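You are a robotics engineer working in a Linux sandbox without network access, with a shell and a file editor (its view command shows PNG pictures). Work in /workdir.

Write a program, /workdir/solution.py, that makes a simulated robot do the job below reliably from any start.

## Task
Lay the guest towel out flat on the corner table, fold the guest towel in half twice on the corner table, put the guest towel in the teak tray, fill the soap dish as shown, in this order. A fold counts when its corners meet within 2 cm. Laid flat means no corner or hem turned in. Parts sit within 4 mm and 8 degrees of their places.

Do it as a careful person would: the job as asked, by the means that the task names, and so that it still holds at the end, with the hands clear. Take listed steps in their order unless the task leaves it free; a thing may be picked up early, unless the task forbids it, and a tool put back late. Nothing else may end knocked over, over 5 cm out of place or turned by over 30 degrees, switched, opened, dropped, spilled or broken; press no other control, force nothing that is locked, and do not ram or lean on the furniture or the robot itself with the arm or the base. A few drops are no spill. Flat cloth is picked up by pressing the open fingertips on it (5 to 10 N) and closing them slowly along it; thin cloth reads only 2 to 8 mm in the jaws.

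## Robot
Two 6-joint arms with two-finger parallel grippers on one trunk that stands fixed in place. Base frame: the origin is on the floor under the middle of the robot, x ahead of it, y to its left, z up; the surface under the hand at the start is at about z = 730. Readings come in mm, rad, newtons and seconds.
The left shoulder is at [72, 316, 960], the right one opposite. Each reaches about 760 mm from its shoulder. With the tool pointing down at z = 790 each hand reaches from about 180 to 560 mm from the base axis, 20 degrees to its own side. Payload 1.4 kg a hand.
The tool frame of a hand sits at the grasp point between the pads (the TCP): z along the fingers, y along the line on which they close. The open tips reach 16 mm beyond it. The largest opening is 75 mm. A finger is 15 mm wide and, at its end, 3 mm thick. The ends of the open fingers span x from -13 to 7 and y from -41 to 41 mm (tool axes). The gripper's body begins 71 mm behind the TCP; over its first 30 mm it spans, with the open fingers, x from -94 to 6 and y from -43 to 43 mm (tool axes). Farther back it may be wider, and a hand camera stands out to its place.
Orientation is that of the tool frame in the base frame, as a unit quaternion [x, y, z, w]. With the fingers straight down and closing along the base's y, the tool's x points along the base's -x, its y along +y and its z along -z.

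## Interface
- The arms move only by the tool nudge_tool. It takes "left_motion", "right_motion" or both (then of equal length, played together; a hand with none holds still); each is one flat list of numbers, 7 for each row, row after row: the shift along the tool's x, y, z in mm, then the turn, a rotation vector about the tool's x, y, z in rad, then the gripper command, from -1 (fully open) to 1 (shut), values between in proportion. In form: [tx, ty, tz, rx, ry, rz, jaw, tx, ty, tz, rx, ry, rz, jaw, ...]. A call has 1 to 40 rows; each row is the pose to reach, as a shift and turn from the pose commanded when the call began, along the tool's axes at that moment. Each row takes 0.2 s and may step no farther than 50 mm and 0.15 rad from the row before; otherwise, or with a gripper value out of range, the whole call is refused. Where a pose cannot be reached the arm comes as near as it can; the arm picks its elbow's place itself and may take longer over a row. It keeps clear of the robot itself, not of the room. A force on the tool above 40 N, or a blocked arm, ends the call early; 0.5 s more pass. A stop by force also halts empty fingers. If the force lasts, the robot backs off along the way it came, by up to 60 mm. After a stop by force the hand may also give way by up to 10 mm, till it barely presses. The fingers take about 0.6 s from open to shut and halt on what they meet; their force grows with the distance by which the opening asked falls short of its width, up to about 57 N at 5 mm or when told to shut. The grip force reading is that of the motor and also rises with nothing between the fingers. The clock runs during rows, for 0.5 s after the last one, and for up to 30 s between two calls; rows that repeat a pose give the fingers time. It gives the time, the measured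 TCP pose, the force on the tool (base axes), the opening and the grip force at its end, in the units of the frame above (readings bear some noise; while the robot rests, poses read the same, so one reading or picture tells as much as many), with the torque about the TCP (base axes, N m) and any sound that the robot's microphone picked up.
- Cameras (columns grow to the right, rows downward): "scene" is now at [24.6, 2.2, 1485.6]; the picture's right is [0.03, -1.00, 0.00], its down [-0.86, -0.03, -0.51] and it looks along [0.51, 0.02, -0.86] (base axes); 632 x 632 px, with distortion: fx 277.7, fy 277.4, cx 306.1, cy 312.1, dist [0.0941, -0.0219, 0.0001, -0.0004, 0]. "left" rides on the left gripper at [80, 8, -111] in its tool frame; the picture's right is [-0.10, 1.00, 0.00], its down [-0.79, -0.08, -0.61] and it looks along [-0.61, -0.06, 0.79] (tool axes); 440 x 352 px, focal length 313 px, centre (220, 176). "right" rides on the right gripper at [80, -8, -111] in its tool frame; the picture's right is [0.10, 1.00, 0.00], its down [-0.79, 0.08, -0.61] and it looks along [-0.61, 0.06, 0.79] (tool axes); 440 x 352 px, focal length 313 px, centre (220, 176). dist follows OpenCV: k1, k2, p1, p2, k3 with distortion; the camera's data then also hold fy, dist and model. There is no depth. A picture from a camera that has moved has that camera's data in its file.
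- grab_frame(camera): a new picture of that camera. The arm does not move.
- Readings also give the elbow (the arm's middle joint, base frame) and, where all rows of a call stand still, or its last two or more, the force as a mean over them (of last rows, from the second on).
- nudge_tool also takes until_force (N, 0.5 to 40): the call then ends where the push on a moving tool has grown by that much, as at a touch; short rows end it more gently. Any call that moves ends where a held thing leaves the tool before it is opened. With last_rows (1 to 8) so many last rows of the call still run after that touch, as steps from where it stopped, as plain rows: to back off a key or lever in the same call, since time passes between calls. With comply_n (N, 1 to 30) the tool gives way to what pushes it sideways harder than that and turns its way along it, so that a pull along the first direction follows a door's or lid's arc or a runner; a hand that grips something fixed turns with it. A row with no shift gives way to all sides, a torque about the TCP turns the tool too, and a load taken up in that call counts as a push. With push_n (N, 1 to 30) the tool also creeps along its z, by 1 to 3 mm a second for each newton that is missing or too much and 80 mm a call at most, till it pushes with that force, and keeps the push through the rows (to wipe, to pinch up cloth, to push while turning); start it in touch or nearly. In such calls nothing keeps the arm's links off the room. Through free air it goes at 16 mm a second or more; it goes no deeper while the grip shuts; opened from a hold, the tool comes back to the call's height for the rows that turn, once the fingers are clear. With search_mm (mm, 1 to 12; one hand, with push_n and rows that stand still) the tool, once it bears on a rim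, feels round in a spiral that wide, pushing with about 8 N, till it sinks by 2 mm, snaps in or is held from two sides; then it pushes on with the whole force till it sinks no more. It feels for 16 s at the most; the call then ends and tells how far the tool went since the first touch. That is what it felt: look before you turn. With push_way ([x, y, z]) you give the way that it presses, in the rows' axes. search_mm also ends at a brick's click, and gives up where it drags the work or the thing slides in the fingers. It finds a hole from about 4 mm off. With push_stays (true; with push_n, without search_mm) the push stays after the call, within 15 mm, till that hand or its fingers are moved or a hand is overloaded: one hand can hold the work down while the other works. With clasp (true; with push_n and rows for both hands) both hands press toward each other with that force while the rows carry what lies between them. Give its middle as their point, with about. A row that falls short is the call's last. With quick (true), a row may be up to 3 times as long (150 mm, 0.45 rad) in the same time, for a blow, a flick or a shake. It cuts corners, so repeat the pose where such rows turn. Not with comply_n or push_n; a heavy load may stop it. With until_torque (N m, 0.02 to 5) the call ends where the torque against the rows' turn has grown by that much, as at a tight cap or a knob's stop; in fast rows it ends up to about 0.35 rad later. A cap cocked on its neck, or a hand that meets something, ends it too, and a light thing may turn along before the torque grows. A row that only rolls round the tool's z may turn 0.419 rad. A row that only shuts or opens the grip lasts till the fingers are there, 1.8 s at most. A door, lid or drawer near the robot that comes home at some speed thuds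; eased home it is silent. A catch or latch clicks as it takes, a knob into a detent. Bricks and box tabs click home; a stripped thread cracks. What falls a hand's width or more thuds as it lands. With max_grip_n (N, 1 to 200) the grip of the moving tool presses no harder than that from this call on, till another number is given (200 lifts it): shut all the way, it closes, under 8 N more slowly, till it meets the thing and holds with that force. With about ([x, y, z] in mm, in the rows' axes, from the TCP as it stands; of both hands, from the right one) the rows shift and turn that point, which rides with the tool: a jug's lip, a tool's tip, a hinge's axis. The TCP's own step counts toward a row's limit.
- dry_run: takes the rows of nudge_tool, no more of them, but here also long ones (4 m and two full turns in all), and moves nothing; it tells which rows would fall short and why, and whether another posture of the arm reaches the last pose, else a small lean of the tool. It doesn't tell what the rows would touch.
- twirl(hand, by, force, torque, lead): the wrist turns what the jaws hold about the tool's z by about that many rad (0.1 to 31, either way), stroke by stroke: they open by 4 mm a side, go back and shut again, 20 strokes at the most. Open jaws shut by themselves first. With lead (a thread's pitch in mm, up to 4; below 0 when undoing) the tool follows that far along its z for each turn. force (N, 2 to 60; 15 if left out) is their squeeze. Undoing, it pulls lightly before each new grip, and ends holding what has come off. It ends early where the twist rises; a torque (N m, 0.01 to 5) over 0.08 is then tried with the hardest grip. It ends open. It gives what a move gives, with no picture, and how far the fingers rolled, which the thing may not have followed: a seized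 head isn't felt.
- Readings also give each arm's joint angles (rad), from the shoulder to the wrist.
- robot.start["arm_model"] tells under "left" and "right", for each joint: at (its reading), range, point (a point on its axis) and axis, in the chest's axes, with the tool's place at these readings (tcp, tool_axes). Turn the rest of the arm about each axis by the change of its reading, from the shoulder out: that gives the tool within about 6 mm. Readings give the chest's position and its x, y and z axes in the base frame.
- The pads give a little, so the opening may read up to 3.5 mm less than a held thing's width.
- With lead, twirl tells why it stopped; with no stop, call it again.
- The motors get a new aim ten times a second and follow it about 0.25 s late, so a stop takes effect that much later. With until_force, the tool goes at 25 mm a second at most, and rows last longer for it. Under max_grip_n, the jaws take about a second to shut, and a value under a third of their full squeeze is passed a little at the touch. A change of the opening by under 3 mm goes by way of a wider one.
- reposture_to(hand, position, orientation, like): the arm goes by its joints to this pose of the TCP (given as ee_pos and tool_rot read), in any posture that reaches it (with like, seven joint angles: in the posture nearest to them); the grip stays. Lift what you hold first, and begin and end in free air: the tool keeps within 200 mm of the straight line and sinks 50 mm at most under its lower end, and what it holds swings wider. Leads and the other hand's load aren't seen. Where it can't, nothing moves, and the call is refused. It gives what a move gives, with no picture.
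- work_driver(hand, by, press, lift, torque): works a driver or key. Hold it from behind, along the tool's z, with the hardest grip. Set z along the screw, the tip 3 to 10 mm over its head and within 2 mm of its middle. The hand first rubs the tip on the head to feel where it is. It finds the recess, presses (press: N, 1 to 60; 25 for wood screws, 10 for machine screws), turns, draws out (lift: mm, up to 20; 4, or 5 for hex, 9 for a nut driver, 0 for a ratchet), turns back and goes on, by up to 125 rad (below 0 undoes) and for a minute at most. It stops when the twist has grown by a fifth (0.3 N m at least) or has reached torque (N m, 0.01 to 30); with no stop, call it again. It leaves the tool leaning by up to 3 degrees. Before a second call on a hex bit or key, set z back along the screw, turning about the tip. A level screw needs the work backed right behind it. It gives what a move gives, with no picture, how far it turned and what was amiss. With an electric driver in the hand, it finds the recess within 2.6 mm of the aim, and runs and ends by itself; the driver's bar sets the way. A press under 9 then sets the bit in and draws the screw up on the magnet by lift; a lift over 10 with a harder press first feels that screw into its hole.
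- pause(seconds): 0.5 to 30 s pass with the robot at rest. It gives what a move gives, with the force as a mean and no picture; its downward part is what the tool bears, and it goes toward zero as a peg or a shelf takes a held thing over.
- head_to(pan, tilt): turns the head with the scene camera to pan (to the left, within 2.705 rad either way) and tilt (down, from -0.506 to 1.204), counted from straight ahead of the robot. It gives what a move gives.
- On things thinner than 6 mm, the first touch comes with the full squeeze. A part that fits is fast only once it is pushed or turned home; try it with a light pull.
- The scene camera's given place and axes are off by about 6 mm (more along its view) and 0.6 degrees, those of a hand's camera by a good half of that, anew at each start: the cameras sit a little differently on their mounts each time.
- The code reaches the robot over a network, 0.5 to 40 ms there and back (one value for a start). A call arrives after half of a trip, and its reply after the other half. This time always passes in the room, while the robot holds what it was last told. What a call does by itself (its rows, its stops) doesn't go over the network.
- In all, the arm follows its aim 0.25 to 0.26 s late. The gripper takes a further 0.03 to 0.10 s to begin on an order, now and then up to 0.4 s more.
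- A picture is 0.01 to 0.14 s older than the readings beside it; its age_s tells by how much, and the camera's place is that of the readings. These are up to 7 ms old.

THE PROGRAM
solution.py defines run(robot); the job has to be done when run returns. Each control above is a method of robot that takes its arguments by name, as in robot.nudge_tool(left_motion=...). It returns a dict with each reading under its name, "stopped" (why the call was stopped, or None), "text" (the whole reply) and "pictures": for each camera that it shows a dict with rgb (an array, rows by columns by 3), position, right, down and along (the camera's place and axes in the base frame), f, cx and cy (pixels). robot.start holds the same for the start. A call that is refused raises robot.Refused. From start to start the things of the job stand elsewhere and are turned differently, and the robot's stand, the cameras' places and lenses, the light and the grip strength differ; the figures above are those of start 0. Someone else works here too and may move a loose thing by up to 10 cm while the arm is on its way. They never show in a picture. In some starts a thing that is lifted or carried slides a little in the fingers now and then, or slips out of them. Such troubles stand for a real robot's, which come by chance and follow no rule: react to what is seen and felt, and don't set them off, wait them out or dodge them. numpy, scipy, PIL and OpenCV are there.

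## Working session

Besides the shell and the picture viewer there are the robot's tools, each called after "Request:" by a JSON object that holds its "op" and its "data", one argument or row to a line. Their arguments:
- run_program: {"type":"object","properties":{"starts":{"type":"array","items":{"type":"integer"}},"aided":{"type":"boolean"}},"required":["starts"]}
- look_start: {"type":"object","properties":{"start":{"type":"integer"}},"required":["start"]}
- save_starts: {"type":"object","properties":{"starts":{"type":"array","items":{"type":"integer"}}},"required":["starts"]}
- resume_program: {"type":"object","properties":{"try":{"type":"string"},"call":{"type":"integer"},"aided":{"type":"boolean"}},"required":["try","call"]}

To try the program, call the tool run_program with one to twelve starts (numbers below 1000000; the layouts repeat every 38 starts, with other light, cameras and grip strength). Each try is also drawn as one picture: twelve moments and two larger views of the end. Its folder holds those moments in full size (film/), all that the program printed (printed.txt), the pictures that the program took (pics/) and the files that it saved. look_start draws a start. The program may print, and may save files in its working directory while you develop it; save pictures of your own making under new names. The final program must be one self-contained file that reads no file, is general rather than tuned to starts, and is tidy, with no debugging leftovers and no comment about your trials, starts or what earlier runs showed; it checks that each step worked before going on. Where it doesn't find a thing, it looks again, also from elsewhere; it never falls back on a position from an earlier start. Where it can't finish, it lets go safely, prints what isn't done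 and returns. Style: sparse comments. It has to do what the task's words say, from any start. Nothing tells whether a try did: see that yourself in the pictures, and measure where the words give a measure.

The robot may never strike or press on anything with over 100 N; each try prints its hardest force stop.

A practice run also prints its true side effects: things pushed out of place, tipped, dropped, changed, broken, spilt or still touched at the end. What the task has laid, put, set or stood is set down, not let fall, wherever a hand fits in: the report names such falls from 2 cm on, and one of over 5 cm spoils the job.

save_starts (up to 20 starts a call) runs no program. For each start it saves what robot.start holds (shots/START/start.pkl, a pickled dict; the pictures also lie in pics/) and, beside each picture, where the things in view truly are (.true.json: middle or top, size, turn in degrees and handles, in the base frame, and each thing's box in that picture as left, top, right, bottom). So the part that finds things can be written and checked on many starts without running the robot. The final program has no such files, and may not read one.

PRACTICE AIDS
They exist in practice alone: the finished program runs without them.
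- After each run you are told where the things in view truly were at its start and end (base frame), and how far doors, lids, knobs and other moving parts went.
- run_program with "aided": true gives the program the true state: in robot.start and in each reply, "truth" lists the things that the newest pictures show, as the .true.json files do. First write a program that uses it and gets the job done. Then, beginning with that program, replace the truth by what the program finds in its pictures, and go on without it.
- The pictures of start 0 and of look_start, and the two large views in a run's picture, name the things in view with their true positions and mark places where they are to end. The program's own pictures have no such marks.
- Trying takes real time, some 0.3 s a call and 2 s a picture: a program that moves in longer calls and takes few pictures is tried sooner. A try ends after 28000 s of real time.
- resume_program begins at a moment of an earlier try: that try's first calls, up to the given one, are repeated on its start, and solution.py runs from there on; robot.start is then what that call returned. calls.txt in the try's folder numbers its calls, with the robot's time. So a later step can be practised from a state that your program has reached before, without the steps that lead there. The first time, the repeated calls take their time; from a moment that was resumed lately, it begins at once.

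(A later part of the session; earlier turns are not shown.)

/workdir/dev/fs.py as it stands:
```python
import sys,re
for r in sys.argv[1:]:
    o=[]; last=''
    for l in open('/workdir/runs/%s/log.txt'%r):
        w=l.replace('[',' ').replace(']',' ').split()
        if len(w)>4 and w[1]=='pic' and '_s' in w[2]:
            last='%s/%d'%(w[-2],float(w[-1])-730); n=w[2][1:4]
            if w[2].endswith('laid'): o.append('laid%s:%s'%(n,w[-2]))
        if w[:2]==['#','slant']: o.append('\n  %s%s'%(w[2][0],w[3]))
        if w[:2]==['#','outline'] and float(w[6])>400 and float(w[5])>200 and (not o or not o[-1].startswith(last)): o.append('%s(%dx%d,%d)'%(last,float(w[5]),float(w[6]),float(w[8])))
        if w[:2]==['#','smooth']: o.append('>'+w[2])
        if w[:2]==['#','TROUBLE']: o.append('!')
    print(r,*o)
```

Request:
{"op": "run_program", "data": {
  "starts": [38,41,44,46,58,70],
  "aided": true
}}

```text
start 38: the program ran to its end; ended at 558 s after 287 calls; force stops 0; side effects: none; picture: runs/094_start38/film.png
truly, at the start (base frame, mm): guest towel middle [394.0, 159.0, 753.0], its own corners [[406.0, 263.0, 733.0], [361.0, 106.0, 733.0], [408.0, -13.0, 733.0], [460.0, 275.0, 733.0]], 24% lying open; corner table top [545.0, 80.0, 730.0], turned -90.0 degrees; vanity tray top [537.0, -284.0, 736.0], turned -89.0 degrees; soap drainer middle [390.0, 518.0, 741.0], turned -89.0 degrees; soap bar middle [401.0, 311.0, 740.0], turned 179.0 degrees; dish lid middle [571.0, 436.0, 756.0], turned -97.0 degrees; soap dish middle [482.0, 470.0, 738.0], turned -90.0 degrees
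truly, at the end (base frame, mm): guest towel middle [387.0, -161.0, 757.0], its own corners [[372.0, -262.0, 734.0], [414.0, -197.0, 733.0], [377.0, -85.0, 733.0], [409.0, -202.0, 733.0]], 20% lying open; corner table top [545.0, 80.0, 730.0], turned -90.0 degrees; vanity tray top [540.0, -338.0, 736.0], turned -89.0 degrees; soap drainer middle [390.0, 518.0, 741.0], turned -89.0 degrees; soap bar middle [387.0, 387.0, 740.0], turned 92.0 degrees; dish lid middle [571.0, 436.0, 756.0], turned -97.0 degrees
empty
fold1 30[-15,-9,3] 21[-5,-10,-13]
fold2 10[-11,1,2] 23[-6,-9,10] 30[-12,-7,-3] 21[-7,-17,5]
tray 10[-2,-4,5] 23[10,0,19] 30[5,-16,-1] 21[17,-12,13]
! towel does not lie in the 
empty
empty
empty
! fingers do not get hold of
Stopped, as the fingers do not get hold of the towel. Not done: lay the towel flat, fold it once, fold it again, put it in the tray, put the tray back, fill the soap dish.
calls 287 sim 558.3 real 4332

start 41: the program ran to its end; ended at 511 s after 329 calls; force stops 0; side effects: none; picture: runs/094_start41/film.png
truly, at the start (base frame, mm): guest towel middle [408.0, 91.0, 753.0], its own corners [[475.0, 176.0, 733.0], [353.0, 62.0, 733.0], [324.0, -63.0, 733.0], [513.0, 169.0, 733.0]], 24% lying open; soap drainer middle [276.0, 323.0, 741.0], turned 158.0 degrees; soap bar middle [364.0, 575.0, 740.0], turned -6.0 degrees; dish lid middle [530.0, 416.0, 756.0], turned -70.0 degrees; soap dish middle [432.0, 470.0, 738.0], turned -90.0 degrees
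truly, at the end (base frame, mm): guest towel middle [470.0, -327.0, 750.0], its own corners [[351.0, -378.0, 763.0], [346.0, -379.0, 770.0], [343.0, -369.0, 773.0], [365.0, -394.0, 752.0]], 25% lying open; corner table top [495.0, 80.0, 730.0], turned -90.0 degrees; vanity tray top [516.0, -306.0, 736.0], turned -95.0 degrees; dish lid middle [439.0, 470.0, 773.0], turned -90.0 degrees
tucked
fold1 30[-9,-12,-5] 21[1,-18,-8]
fold2 10[1,6,5] 23[11,20,19] 30[-7,-12,-5] 21[3,2,9]
tray 10[-5,-2,7] 23[-24,25,21] 30[16,-17,-11] 21[-3,10,3]
drainer 1,0 z5 y0 t0
bar 2,1 z19 y0 t0
lid 1,0 z17 y0 t0
calls 329 sim 511.3 real 3334

start 44: the program ran to its end; ended at 640 s after 381 calls; force stops 0; side effects: none; picture: runs/094_start44/film.png
truly, at the start (base frame, mm): guest towel middle [548.0, 75.0, 753.0], its own corners [[565.0, 180.0, 733.0], [511.0, 23.0, 733.0], [554.0, -93.0, 733.0], [622.0, 188.0, 733.0]], 24% lying open; soap drainer middle [358.0, 315.0, 741.0], turned 72.0 degrees; soap bar middle [565.0, 299.0, 740.0], turned -33.0 degrees; dish lid middle [620.0, 420.0, 756.0], turned -95.0 degrees; soap dish middle [532.0, 420.0, 738.0], turned -90.0 degrees
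truly, at the end (base frame, mm): guest towel middle [524.0, 13.0, 733.0], its own corners [[373.0, 260.0, 733.0], [379.0, -237.0, 738.0], [676.0, -232.0, 733.0], [671.0, 261.0, 735.0]], 100% lying open; corner table top [595.0, 30.0, 730.0], turned -90.0 degrees; vanity tray top [548.0, -395.0, 736.0], turned -89.0 degrees; soap drainer middle [363.0, 350.0, 741.0], turned 2.0 degrees; soap bar middle [414.0, 439.0, 740.0], turned 2.0 degrees; dish lid middle [620.0, 420.0, 756.0], turned -95.0 degrees
! towel does not lie flat
! towel does not lie flat
Stopped, as the towel does not lie flat. Not done: lay the towel flat, fold it once, fold it again, put it in the tray, put the tray back, fill the soap dish.
calls 381 sim 639.6 real 3786

start 46: the program ran to its end; ended at 482 s after 240 calls; force stops 1, the hardest at 40 N; side effects: none; picture: runs/094_start46/film.png
truly, at the start (base frame, mm): guest towel middle [443.0, -82.0, 753.0], its own corners [[467.0, 21.0, 733.0], [402.0, -131.0, 733.0], [434.0, -253.0, 733.0], [521.0, 29.0, 733.0]], 24% lying open; vanity tray top [532.0, -402.0, 736.0], turned -103.0 degrees; soap drainer middle [394.0, 239.0, 741.0], turned -80.0 degrees; soap bar middle [297.0, 307.0, 740.0], turned 40.0 degrees; dish lid middle [578.0, 267.0, 756.0], turned -87.0 degrees; soap dish middle [482.0, 270.0, 738.0], turned -90.0 degrees; teak tray middle [532.0, -402.0, 744.0], turned -103.0 degrees
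truly, at the end (base frame, mm): guest towel middle [542.0, -178.0, 734.0], its own corners [[389.0, 66.0, 734.0], [411.0, -428.0, 733.0], [640.0, -426.0, 736.0], [656.0, 68.0, 733.0]], 88% lying open; corner table top [545.0, -120.0, 730.0], turned -90.0 degrees; vanity tray top [533.0, -552.0, 736.0], turned -89.0 degrees; soap drainer middle [394.0, 239.0, 741.0], turned -80.0 degrees; soap bar middle [297.0, 307.0, 740.0], turned 40.0 degrees; dish lid middle [578.0, 267.0, 756.0], turned -87.0 degrees
! towel is not in the finger
! towel does not lie flat
Stopped, as the towel does not lie flat. Not done: lay the towel flat, fold it once, fold it again, put it in the tray, put the tray back, fill the soap dish.
calls 240 sim 481.6 real 3919

start 58: the program ran to its end; ended at 545 s after 282 calls; force stops 0; side effects: none; picture: runs/094_start58/film.png
truly, at the start (base frame, mm): guest towel middle [401.0, -44.0, 753.0], its own corners [[469.0, 40.0, 733.0], [345.0, -71.0, 733.0], [315.0, -193.0, 733.0], [511.0, 34.0, 733.0]], 23% lying open; corner table top [495.0, -70.0, 730.0], turned -90.0 degrees; vanity tray top [411.0, -404.0, 736.0], turned -113.0 degrees; soap drainer middle [272.0, 406.0, 741.0], turned -115.0 degrees; soap bar middle [377.0, 197.0, 740.0], turned -27.0 degrees; dish lid middle [530.0, 231.0, 756.0], turned 107.0 degrees; soap dish middle [432.0, 320.0, 738.0], turned -90.0 degrees; teak tray middle [411.0, -404.0, 744.0], turned -113.0 degrees
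truly, at the end (base frame, mm): guest towel middle [367.0, -305.0, 755.0], its own corners [[364.0, -361.0, 733.0], [432.0, -304.0, 733.0], [320.0, -190.0, 738.0], [361.0, -332.0, 733.0]], 23% lying open; corner table top [495.0, -70.0, 730.0], turned -90.0 degrees; vanity tray top [413.0, -486.0, 736.0], turned -91.0 degrees; soap drainer middle [272.0, 406.0, 741.0], turned -115.0 degrees; soap bar middle [321.0, 261.0, 740.0], turned 0.0 degrees; dish lid middle [519.0, 400.0, 756.0], turned 136.0 degrees
tucked
fold1 30[-8,-7,-12] 21[-8,-9,-13]
fold2 10[8,4,2] 23[15,-13,59] 30[6,-2,-16] 21[13,-19,41]
tray 10[1,13,4] 23[66,41,24] 30[-17,6,-15] 21[48,34,5]
! towel does not lie in the 
empty
empty
! towel's corner is not wher
Stopped, as the towel's corner is not where it was. Not done: lay the towel flat, fold it once, fold it again, put it in the tray, put the tray back, fill the soap dish.
calls 282 sim 545.3 real 4524

start 70: the program ran to its end; ended at 527 s after 340 calls; force stops 0; side effects: none; picture: runs/094_start70/film.png
truly, at the start (base frame, mm): guest towel middle [363.0, -103.0, 753.0], its own corners [[366.0, 4.0, 733.0], [332.0, -160.0, 733.0], [388.0, -269.0, 733.0], [415.0, 22.0, 733.0]], 24% lying open; corner table top [495.0, -170.0, 730.0], turned -90.0 degrees; vanity tray top [419.0, -439.0, 736.0], turned -91.0 degrees; soap drainer middle [312.0, 137.0, 741.0], turned -64.0 degrees; soap bar middle [328.0, 262.0, 740.0], turned -176.0 degrees; dish lid middle [544.0, 207.0, 756.0], turned -92.0 degrees; soap dish middle [432.0, 220.0, 738.0], turned -90.0 degrees; teak tray middle [419.0, -439.0, 744.0], turned -91.0 degrees
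truly, at the end (base frame, mm): guest towel middle [396.0, -432.0, 750.0], its own corners [[299.0, -341.0, 756.0], [289.0, -353.0, 742.0], [303.0, -349.0, 739.0], [301.0, -332.0, 761.0]], 24% lying open; corner table top [495.0, -170.0, 730.0], turned -90.0 degrees; vanity tray top [416.0, -432.0, 736.0], turned -92.0 degrees; dish lid middle [425.0, 218.0, 773.0], turned 87.0 degrees
fold1 30[-9,14,-6] 21[-9,7,-8]
fold2 10[0,-7,-5] 23[1,2,-28] 30[-9,-3,15] 21[-8,6,-8]
tray 10[-9,-13,-13] 23[3,-16,-23] 30[1,9,6] 21[13,6,-4]
drainer -1,-1 z5 y0 t0
bar 1,0 z19 y0 t0
lid 0,-2 z17 y-1 t0
calls 340 sim 527.0 real 2936
```

```bash
cd /workdir; python3 dev/t42.py 094_start{38,41,44,46,58,70}; python3 dev/fs.py 094_start{38,41,44,46,58,70}; grep "# hollow" runs/094_start*/log.txt | cut -c15-
```

```text
094/38 s+1 F1 fix[-10  15] mov[10  5] | F2 al[-8,-17,0] lat[12,17,11] z[9,6,16,11] adj 18 max 24 | T al[-6,-16,2] lat[16,15,4] z[34,33,52,39] adj 20 max 21
094/41 s+1 F1 fix[12 -9] mov[-18   1] | F2 al[12,18,20] lat[-7,-8,-11] z[3,8,13,22] adj 22 max 22 | T al[16,21,23] lat[-17,-15,-26] z[22,33,40,43] adj 34 max 34
094/58 s+1 F1 fix[ 7 -8] mov[-9 -8] | F2 al[2,6,-14] lat[6,-2,-14] z[3,19,21,62] adj 23 max 25 | T al[-17,-18,-68] lat[7,-6,-38] z[41,56,60,65] adj 77 max 77
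094/70 s-1 F1 fix[ 7 -9] mov[-14  -9] | F2 al[6,-1,2] lat[-8,-8,1] z[3,11,16,31] adj 10 max 10 | T al[13,4,3] lat[-6,7,16] z[9,13,26,32] adj 16 max 24
094_start38 
  l-0.52 laid029:0.93 0.98/14(298x501,19) >1 0.99/15(301x502,17) >-1 1.0/13(297x505,13) ! !
094_start41 
  l-0.88 laid028:0.9 0.99/11(305x496,20)
094_start44 
  l-0.88 laid032:0.93 0.98/10(293x485,20) >1 0.98/10(288x485,18) >-1 0.99/10(290x487,15) >1 0.99/10(290x488,16) >-1 0.99/10(292x489,16) >1 0.99/10(292x489,16) >-1 0.99/10(291x489,17) ! 0.99/10(292x489,17) 
  l-0.55 laid064:0.91 0.98/9(294x483,18) >1 0.99/9(293x482,16) >-1 1.0/8(291x488,9) >1 1.0/8(291x487,9) >-1 1.0/9(292x487,10) >1 0.99/9(292x485,13) >-1 1.0/8(293x486,10) !
094_start46 
  l-0.86 ! 
  l-0.99 laid037:0.81 0.86/19(292x493,53) >-1 0.88/19(291x494,43) >1 0.91/18(288x495,26) >1 0.91/18(289x494,28) >1 0.9/24(292x498,32) >-1 0.92/26(295x491,22) >1 0.88/21(274x500,23) !
094_start58 
  l-0.87 laid032:0.94 0.99/8(300x500,16) ! !
094_start70 
  l-0.87 laid024:0.92 0.98/10(305x497,19)
38/log.txt:# hollow 1.33 [-57.8   0.2]
41/log.txt:# hollow 13.7 [-52.  -1.]
41/log.txt:# hollow 1.6 [-40.5   1.5]
58/log.txt:# hollow 14.0 [-45.7   6. ]
58/log.txt:# hollow 1.0 [-45.    6.7]
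70/log.txt:# hollow 1.5 [-37.5   5.8]
```

```bash
cd /workdir; ls; wc -l src/*.py; cat src/h_fold.py
```

```text
__pycache__
dev
pics
runs
shots
solution.py
src
start0
v
  169 src/a_geom.py
  196 src/b_vision.py
  239 src/c_motion.py
  140 src/d_clothvision.py
  127 src/d_partvision.py
  172 src/e_bench.py
  253 src/f_parts.py
  323 src/g_towel.py
  195 src/h_fold.py
   25 src/i_main.py
 1839 total
# ---------------------------------------------------------------- folding

PLEAT = 25.0
END_GRIP = 43.0
TRAY_FLOOR = 6.0
# The least and greatest size of the towel after none, one and two folds.
FOLDED_SIZES = [((280, 480), (330, 530)), ((135, 480), (175, 530)), ((135, 222), (182, 268))]


class Folder(Towel):
    """Folds the flat towel and carries it to the tray."""

    def __init__(self, bench, site):
        super().__init__(bench, site)
        self.stage, self.sense = 0, 1

    def finish(self):
        """Goes on from the stage that the towel has reached."""
        steps = (self.lay_flat, self.fold_lengthwise, self.fold_across, self.put_in_tray)
        for step in steps[self.stage:]:
            step()
            self.stage += 1

    def folded(self, folds, leeway=0):
        """The Rect round the towel, if it has the shape that so many folds give."""
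        box, dent = self.outline()
        size = np.sort(box.size)
        if max(dent - 25 - 4 * folds, *np.abs(size - np.clip(size, *FOLDED_SIZES[folds]))) > leeway:
            self.stage = 0
            raise Trouble("the towel is out of shape")
        return box

    def take_edge(self, edge):
        """Pinches both corners of an edge; gives for each hand its stance, its spot on the edge and its offset."""
        arms, spots, stances, offsets = self.arms, {}, {}, {}
        corners = {side: fit_corner(self.view, corner_at(edge, -SIGNS[side]), 24) for side in SIDES}
        insets = {side: np.array([-PLEAT - 6, 21 * SIGNS[side]]) @ edge.axes for side in SIDES}
        for side in SIDES:
            point = at_height(corners[side].tip + insets[side], PRESS_Z)
            stances[side], _ = arms.stance(side, point, edge.yaw + np.array([1, -1]) * np.pi / 2, cant=0)
        arms.travel({side: np.append(tips_at(corners[side].tip + insets[side], stances[side], 32), PINCH_OPENING) for side in SIDES})
        views = {side: self.bench.look(side) for side in SIDES}
        seen = {side: sure_corner(views[side], corners[side]) for side in SIDES}
        for side, met in self.press({side: tips_at(seen[side].tip + insets[side], stances[side]) for side in SIDES}, 2).items():
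            tip = fit_corner(views[side], seen[side], 12, met[2]).tip
            spots[side] = np.array([-PLEAT, (met[:2] - tip) @ edge.axes[1]])
            offsets[side] = at_height(tip - corners[side].tip, met[2] - CLOTH_Z)
        note('spots', spots, offsets)  #D
        self.gather(SIDES)
        self.check_hold(SIDES)

        def poses(hem, height, tips=None):
            tips = tips or {side: corner_at(hem, -SIGNS[side]).tip for side in SIDES}
            return {side: tips_at(tips[side] + spots[side] @ hem.axes + offsets[side][:2],
                                  stances[side] + make_pose((0, 0), 0, hem.yaw - edge.yaw), height + offsets[side][2]) for side in SIDES}

        return poses

    def follow(self, stops, **options):
        self.arms.move({side: [stop[side] for stop in stops] for side in stops[0]}, **{"speed": 20, **options})
        self.check_hold(stops[0])

    def trail(self, edge, poses):
        """Lifts the held edge and trails the other one out under it; gives that hem."""
        back = PLEAT + min(self.run_up(edge.centre), 40)
        lift = [(-35, 85), (-25, 195), (back, 285)]
        down = [(back - 110, 254), (back - 170, 203), (back - 228, 140), (back - 238, 95)]
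        for _ in range(4):
            self.follow([poses(edge.moved(ahead), height) for ahead, height in lift], speed=25, rest=3)
            self.follow([poses(edge.moved(ahead), height) for ahead, height in down], rest=1)
            self.view = self.bench.look()
            hem = fit_hem(self.view, edge, CLOTH_Z)
            note('hollow', hem_hollow(self.view, hem), edge.local(hem.centre))  #D
            if hem_hollow(self.view, hem) < 4.2:
                return hem
            print('tucked')  #D
            lift = [(back - 280, 190), (back - 290, 305), (back, 305), (back, 285)]
        self.stage = 0
        raise Trouble("the hem stays turned under")

    def fold_lengthwise(self):
        """Lifts the near edge, trails the far half out under it, and sets the corners on the lower ones."""
        arms, box = self.arms, self.folded(0)
        keep('flat', w=self)  #D
        edge = edge_of(Rect(box.centre, box.yaw, (TOWEL_WIDTH, TOWEL_LENGTH)), -1)
        poses = self.take_edge(edge)
        hem = self.trail(edge, poses)
        lower = {side: sure_corner(self.view, corner_at(hem, -SIGNS[side]), 9).tip for side in SIDES}
        note('hem', edge.local(hem.centre), np.degrees(hem.yaw - edge.yaw), lower)  #D
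        # The second fold starts from the left end if the right hand reaches that.
        self.sense = -1 if arms.slack("right", make_pose(lower["left"] - 60 * hem.axes[0], PRESS_Z, box.yaw))[0] > 5 else 1

        # The upper layer stays a little short, since it comes to lie inside the second fold.
        short = {side: np.array([7 - 3.5 * self.sense * SIGNS[side], 10 * self.sense]) for side in SIDES}

        def over(inside, height):
            return poses(hem, height, {side: lower[side] - (short[side] + [inside, 0]) @ hem.axes for side in SIDES})

        self.follow([over(95, 95), over(50, 75), over(11, 52), over(0, 34)], rest=1)
        arms.settle(over(0, 34), 2, 2)
        # Coming down backward keeps the corners from rolling under.
        arms.move({side: shifted(arms.aim[side], -5 * hem.axes[0], -24) for side in SIDES}, speed=9, rest=1)
        peek('down', ('scene',))  #D
        self.release(dict.fromkeys(SIDES, np.zeros(2)))

    def near_corner(self, view, end, layers):
        flank = -np.sign(end.axes[1] @ self.site.axes[0])
        return fit_corner(view, corner_at(end, flank), 21, stack_z(layers), 50)

    def take_end(self, end, layers):
        """Turns one end up against a fingertip that stands on the table, so that all layers are held; gives the pose."""
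        arms, corner = self.arms, self.near_corner(self.view, end, layers)
        ahead = unit(end.centre - corner.tip) @ end.axes[1] * end.axes[1]
        opening, step = 46 + 3 * layers, 5 * layers - 4
        inset = END_GRIP * ahead + (12 - opening / 2) * end.axes[0]
        stance, _ = arms.stance("right", at_height(corner.tip + inset, TOUCH_Z), angle_of(ahead), cant=0, lean=-step / opening * end.axes[0])
        arms.travel({"right": np.append(tips_at(corner.tip + inset + (32 - END_GRIP) * ahead, stance, 25 + LAYER * layers), opening)})
        seen = sure_corner(self.bench.look("right"), corner, z=stack_z(layers))
        note('end', seen.tip - corner.tip, seen.fit)  #D
        pose = tips_at(seen.tip + inset, stance, step / 2)
        arms.move({"right": shifted(pose, z=30)})
        met = self.press({"right": pose}, 1.5)["right"]
        peek('press', ['right'])  #D
        self.gather(["right"], 1.75 * layers)
        peek('held', ['right'])  #D
        self.check_hold(["right"])
        return tips_at(met[:2], stance, met[2] - CLOTH_Z)

    def fold_across(self):
        """Turns one end of the strip over on to the other."""
        pp('fold1')  #D
        arms, box, sense = self.arms, self.folded(1), self.sense
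        keep('strip', w=self)  #D
        strip = Rect(box.centre, box.yaw + np.pi / 2, box.size[::-1])
        start, end = self.take_end(edge_of(strip, -sense), 2), edge_of(strip, sense)

        def over(back, height, lean, nearer=2, turn=0):
            stance = make_pose((0, 0), 0, start[3] + wrap(end.yaw - strip.yaw, np.pi) + sense * turn, -lean * end.axes[0])
            return {"right": tips_at(end.world((-14 - back, sense * (end.size[1] / 2 - END_GRIP + nearer))), stance, height)}

        # The hand has to lean back as it lets go; the strip is drawn to where it can.
        room = np.clip(215 + strip.gap(self.bench.find("tray")), 0, 300) * (sense > 0)
        drag, lean = next(((drag, lean) for lean in np.arange(0.7, 0, -0.05) for drag in np.linspace(0, room, 30)
                           if arms.slack("right", over(drag + 10, 22, lean)["right"])[0] > 0), (room, 0))
        note('drag', sense, drag, lean)  #D
        self.follow([{"right": shifted(start, ahead * end.axes[0], height)} for ahead, height in ((60, 90), (75 - drag, 135))], rest=1)
        expected = end.moved(-drag)  #D
        if drag:
            self.view = self.bench.look()
            end = fit_hem(self.view, end.moved(20 - drag), stack_z(2))
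        corner = self.near_corner(self.view, end, 2)
        note('end', expected.local(end.centre), np.degrees(end.yaw - expected.yaw), corner.tip)  #D
        self.follow([over(235, 155, 0.5 * lean), over(125, 105, 0.85 * lean), over(65, 60, lean, 12)], rest=1)
        seen = sure_corner(self.bench.look("right"), corner, 42, stack_z(2), 45)
        note('target', seen.tip - corner.tip, seen.fit)  #D
        end.centre += seen.tip - corner_at(end, sense).tip
        # Backing up with a turn sheds the flap that may have flopped on top beside the fingers.
        self.follow([over(160, 130, 0.7 * lean, -25, 0.7), over(75, 90, lean, -38, 0.4), over(25, 50, lean, -5), over(0, 22, lean)],
                    speed=14, rest=1)
        arms.settle(over(0, 22, lean), 2, 2)
        peek('down', ['right']); note('K', *(tw() if _G['aided'] else []))  #D
        arms.move({"right": np.append(shifted(arms.aim["right"], z=13), 50)}, speed=12, rest=2)
        arms.move({"right": [shifted(arms.aim["right"], ahead * end.axes[0], rise) for ahead, rise in ((45, 15), (60, 70))]}, speed=15)

    def put_in_tray(self):
        """Lifts the folded towel by the end with the corners and trails it into the tray."""
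        pp('fold2')  #D
        arms, box = self.arms, self.folded(2)
        keep('q', w=self)  #D
        self.bench.refresh()
        tray = self.bench.sight_tray(self.site.yaw + self.sense * np.pi / 3)
        end = edge_of(Rect(box.centre, box.yaw + np.pi / 2, box.size[::-1]), self.sense)
        start = self.take_end(end, 4)
        inward = tray.axes[0]

        def over(back, aside, height, lean):
            xy = tray.world((back - 90, -self.sense * aside))
            heading = min(tray.yaw + self.sense * np.pi / 2, bearing("right", xy) + 1.9)
            return {"right": tips_at(xy, make_pose(xy, 0, heading, lean * inward), TRAY_FLOOR + height)}

        lifted = [{"right": make_pose(start[:2] - back * end.axes[0], start[2] + height, start[3], -lean * end.axes[0])}
                  for back, height, lean in ((50, 90, 0.5), (130, 280, 0.7))]
        self.follow(lifted + [over(225, -5, 270, 0.7)], rest=3)
        # The last stretch runs sideways, which draws out the flap that droops beside the fingers.
        self.follow([over(195, -5, 215, 0.7), over(110, -5, 180, 0.7), over(40, -5, 120, 0.6), over(10, 24, 85, 0.5),
                     over(0, 54, 50, 0.4), over(0, 37, 16, 0.4)], speed=13, rest=1)
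        peek('down', ['right'])  #D
        arms.move({"right": np.append(shifted(arms.aim["right"], -20 * inward, 4), 48)}, speed=12, rest=1)
        peek('open', ['right'])  #D
        arms.move({"right": shifted(arms.aim["right"], -15 * inward, 50)}, speed=15)
        pp('tray')  #D
        if norm(self.folded(2, 15).centre - self.bench.find("tray").centre) > 65:
            self.stage = 0
            raise Trouble("the towel does not lie in the tray")
```

```bash
cd /workdir; cat src/e_bench.py src/i_main.py
```

```text
# ---------------------------------------------------------------- the workplace

CLEARANCE = 32.0
RIM_OPENING = 54.0


class Bench:
    """The robot together with what it has seen of the table."""

    def __init__(self, robot):
        self.robot, self.arms = robot, Arms(robot)
        self.table = self.card = self.tray_home = None
        self.things, self.stacked, self.reserved = {}, [], []
        self.mounts = {side: np.zeros(3) for side in SIDES}

    def shoot(self, side):
        hand = self.arms.pose(side)
        return self.robot.grab_frame(camera=side)["pictures"][side], hand, self.arms.as_read(side, hand), self.arms.gap(side)

    def look(self, camera="scene"):
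        if camera in SIDES:
            return HandView(*self.shoot(camera), self.mounts[camera])
        return View(self.robot.grab_frame(camera=camera)["pictures"][camera])

    def views(self):
        """Pictures of the table: first as the head stands, then with it turned to either side."""
        pan, tilt = self.robot.start["head pan, tilt"]
        self.arms.park()
        yield self.look()
        for turn in (0.35, -0.35):
            self.robot.head_to(pan=pan + turn, tilt=tilt)
            view = self.look()
            self.robot.head_to(pan=pan, tilt=tilt)
            yield view

    def find(self, name):
        if name not in self.things:
            raise Trouble(f"the {name} is not in sight")
        return self.things[name]

    def shoot_at(self, side, name, heading):
        length = SIZES[name][0]
        pose = make_pose(self.find(name).centre - 0.38 * length * way(heading), TABLE_Z + 45 + 0.5 * length, heading)
        ahead = bearing(side, pose)
        pose[3] = ahead + np.clip(wrap(heading - ahead), -1.8, 1.8)
        self.arms.travel({side: np.append(pose, OPEN)})
        return self.shoot(side)

    def sight_tray(self, heading):
        """The tray in the right hand's own reckoning."""
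        view = HandView(*self.shoot_at("right", "tray", heading), self.mounts["right"])
        guess = place_of(self.find("tray"))
        place, _ = best_fit(view, "tray", [guess, shifted(guess, z=25)], (54, 10, 0.12, 0.06))
        place, fit = fit_part(view, "tray", place, (15, 10, 0.06, 0.06))
        note('tray seen', place[:3] - guess[:3], np.degrees(place[4:]), fit)  #D
        if fit < 0.3:
            raise Trouble("the tray is not where it was")
        # The tray stands level, so any lean that it shows is the hand's own.
        centre = place[:2] - place[4:] * (view.hand[2] - place[2])
        return Rect(centre, self.table.yaw + wrap(place[3] - self.table.yaw, np.pi), SIZES["tray"])

    def calibrate(self, side, name):
        """Learns the camera's mount from the fingers, and the hand's tilt from a thing that stands level."""
        arms = self.arms
        for _ in range(3):
            rect = self.find(name)
            shots = [self.shoot_at(side, name, bearing(side, rect.centre) + turn) for turn in (-0.7, 0, 0.7)]
            self.mounts[side] = find_mount([HandView(*shot, np.zeros(3)) for shot in shots])
            tilts = []
            for shot in shots:
                view = HandView(*shot, self.mounts[side])
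                place, fit = fit_part(view, name, place_of(rect), (42, 20, 0.18, 0.08))
                note('calib', side, self.mounts[side], fit, place[:3] - [*rect.centre, TABLE_Z], np.degrees(Rect((0, 0), bearing(side, view.hand), (0, 0)).local(-place[4:])))  #D
                if fit > 0.35:
                    tilts.append(Rect((0, 0), bearing(side, view.hand), (0, 0)).local(-place[4:]))
            if len(tilts) > 1:
                return arms.add_tilt(side, np.median(tilts, 0))
            self.refresh()
        raise Trouble(f"the {name} is not in sight")

    def survey(self):
        for view in self.views():
            self.table = find_table(view)
            self.card = self.table and find_card(view, self.table)
            if self.card:
                break
        else:
            raise Trouble("the table is not in sight")
        table, card, (depth, length) = self.table, self.card, TABLE_SIZE
        walls = [Rect(table.world((depth / 2 + 200, 0)), table.yaw, (400, 3000)),
                 Rect(table.world((0, -length / 2 - 200)), table.yaw, (3000, 400))]
        self.arms.obstacles += [(wall, 0, 2500) for wall in walls] + [(walls[1].grown(200), 1380, 2500)]
        for up in np.linspace(0, CARD_HEIGHT, 5, endpoint=False):
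            slab = Rect(card.world((up * CARD_SLOPE + 60, 0)), card.yaw, (120, CARD_WIDTH + 20))
            self.arms.obstacles.append((slab, TABLE_Z, TABLE_Z + up + CARD_HEIGHT / 5))
        self.arms.swing["right"] = np.clip((table.corners()[:, 1].min() + 560) / 350, -1.1, 0)
        self.refresh()

    def refresh(self):
        """Parks the hands and finds the things anew."""
        self.things = {}
        for view in self.views():
            self.things = max(self.things, find_things(view, self.table, self.card, self.stacked), key=len)
            if len(self.things) + len(self.stacked) == len(COLOURS):
                break


def choose_site(bench):
    """The patch of table for the flat towel that is easiest to reach and to clear."""
    table, things = bench.table, bench.things

    def cost(site):
        corners = site.corners()
        behind_plate = np.maximum(corners[:, 0] - PLATE_FRONT - 55, np.abs(corners[:, 1]) - PLATE_SIDE - 130)
        margins = [-table.distance(corners).max() - 22, behind_plate.min(), site.gap(bench.card) - 25,
                   site.gap(bench.find("dish")) - CLEARANCE]
        reaches = np.array([norm(corners[0] - BASES["left"]), norm(corners[1] - BASES["right"])])
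        gaps = np.array([site.gap(rect) for rect in things.values()])
        return (-0.5 * np.minimum(margins, 0).sum() + (np.maximum(reaches - 500, 0) ** 2).sum() / 8000
                + (gaps < CLEARANCE).sum() + ramp(gaps, 80, CLEARANCE).sum() + reaches.sum() / 1000)

    spots = table.world(product(np.arange(-125, -50, 5), np.arange(-30, 101, 5)))
    return min((Rect(spot, table.yaw, (TOWEL_WIDTH, TOWEL_LENGTH)) for spot in spots), key=cost)


def tray_berth(bench, site):
    """The place nearest to the tray's own that leaves the site free."""
    table, tray = bench.table, bench.find("tray")
    skew = wrap(table.yaw - tray.yaw, np.pi)
    for share in (0, 0.5, 1):
        for shift in np.arange(0, 400, 5):
            berth = Rect(tray.centre - shift * table.axes[1], tray.yaw + share * skew, tray.size)
            if table.local(berth.corners())[:, 1].min() < 18 - TABLE_SIZE[1] / 2:
                break
            if site.gap(berth) > CLEARANCE + 45:
                return berth
    return berth


def slide_tray(bench, goal):
    """Slides the tray by its left rim."""
    arms = bench.arms

    def miss():
        tray = bench.find("tray")
        return np.append(goal.centre - tray.centre, wrap(goal.yaw - tray.yaw, np.pi))

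    def slide():
        tray = bench.sight_tray(bearing("right", bench.find("tray").centre))
        track = [Rect(place, place[2], tray.size) for place in [*tray.centre, tray.yaw] + np.linspace(0, miss(), 3)]
        rims = [rect.world((0, tray.size[1] / 2 - 2)) for rect in track]
        grasp, cost = arms.stance("right", at_height(rims[0], TABLE_Z + SIZES["tray"][2]), tray.yaw + np.array([0, np.pi]), cant=0.25)
        if np.isinf(cost):
            raise Trouble("the tray is out of reach")
        arms.travel({"right": np.append(shifted(grasp, z=40), RIM_OPENING)})
        arms.settle({"right": shifted(grasp, z=30)}, 2, 2)
        arms.move({"right": shifted(arms.aim["right"], z=-30)}, speed=15, rest=1)
        peek('rim', ['right'])  #D
        arms.grip(["right"], SHUT, speed=14)
        if arms.gap("right") > 1:
            bench.tray_home = bench.tray_home or bench.find("tray")
            arms.move({"right": [make_pose(rim, grasp[2] + 2, grasp[3] + rect.yaw - tray.yaw, grasp[4:])
                                 for rim, rect in zip(rims[1:], track[1:])]}, speed=12, rest=1)
        arms.grip(["right"], RIM_OPENING, rest=1)
        bench.refresh()
        note('tray off', miss())  #D
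        if norm(miss()[:2]) > 22 or abs(miss()[2]) > 0.17:
            raise Trouble("the tray did not slide to its place")

    persist(slide, bench.refresh, 4)


# ---------------------------------------------------------------- the job

TOWEL_TRIES = 8
TOWEL_TRIES = 2  #D


def run(robot):
    steps = ["lay the towel flat", "fold it once", "fold it again", "put it in the tray", "put the tray back", "fill the soap dish"]
    bench, towel, done = Bench(robot), None, 0
    try:
        bench.survey()
        bench.calibrate("left", "dish")
        bench.calibrate("right", "tray")
        towel = Folder(bench, choose_site(bench))
        persist(towel.finish, towel.put_down, TOWEL_TRIES)
        keep('tray', w=towel)  #D
        if bench.tray_home:
            bench.refresh()
            slide_tray(bench, bench.tray_home)
        done += 1
        fill_dish(bench)
    except (Trouble, robot.Refused) as trouble:
        print(f"Stopped, as {trouble}. Not done: {', '.join(steps[done + (towel.stage if towel else 0):])}.")
        bench.arms.grip(SIDES, OPEN)
    bench.arms.park()
```

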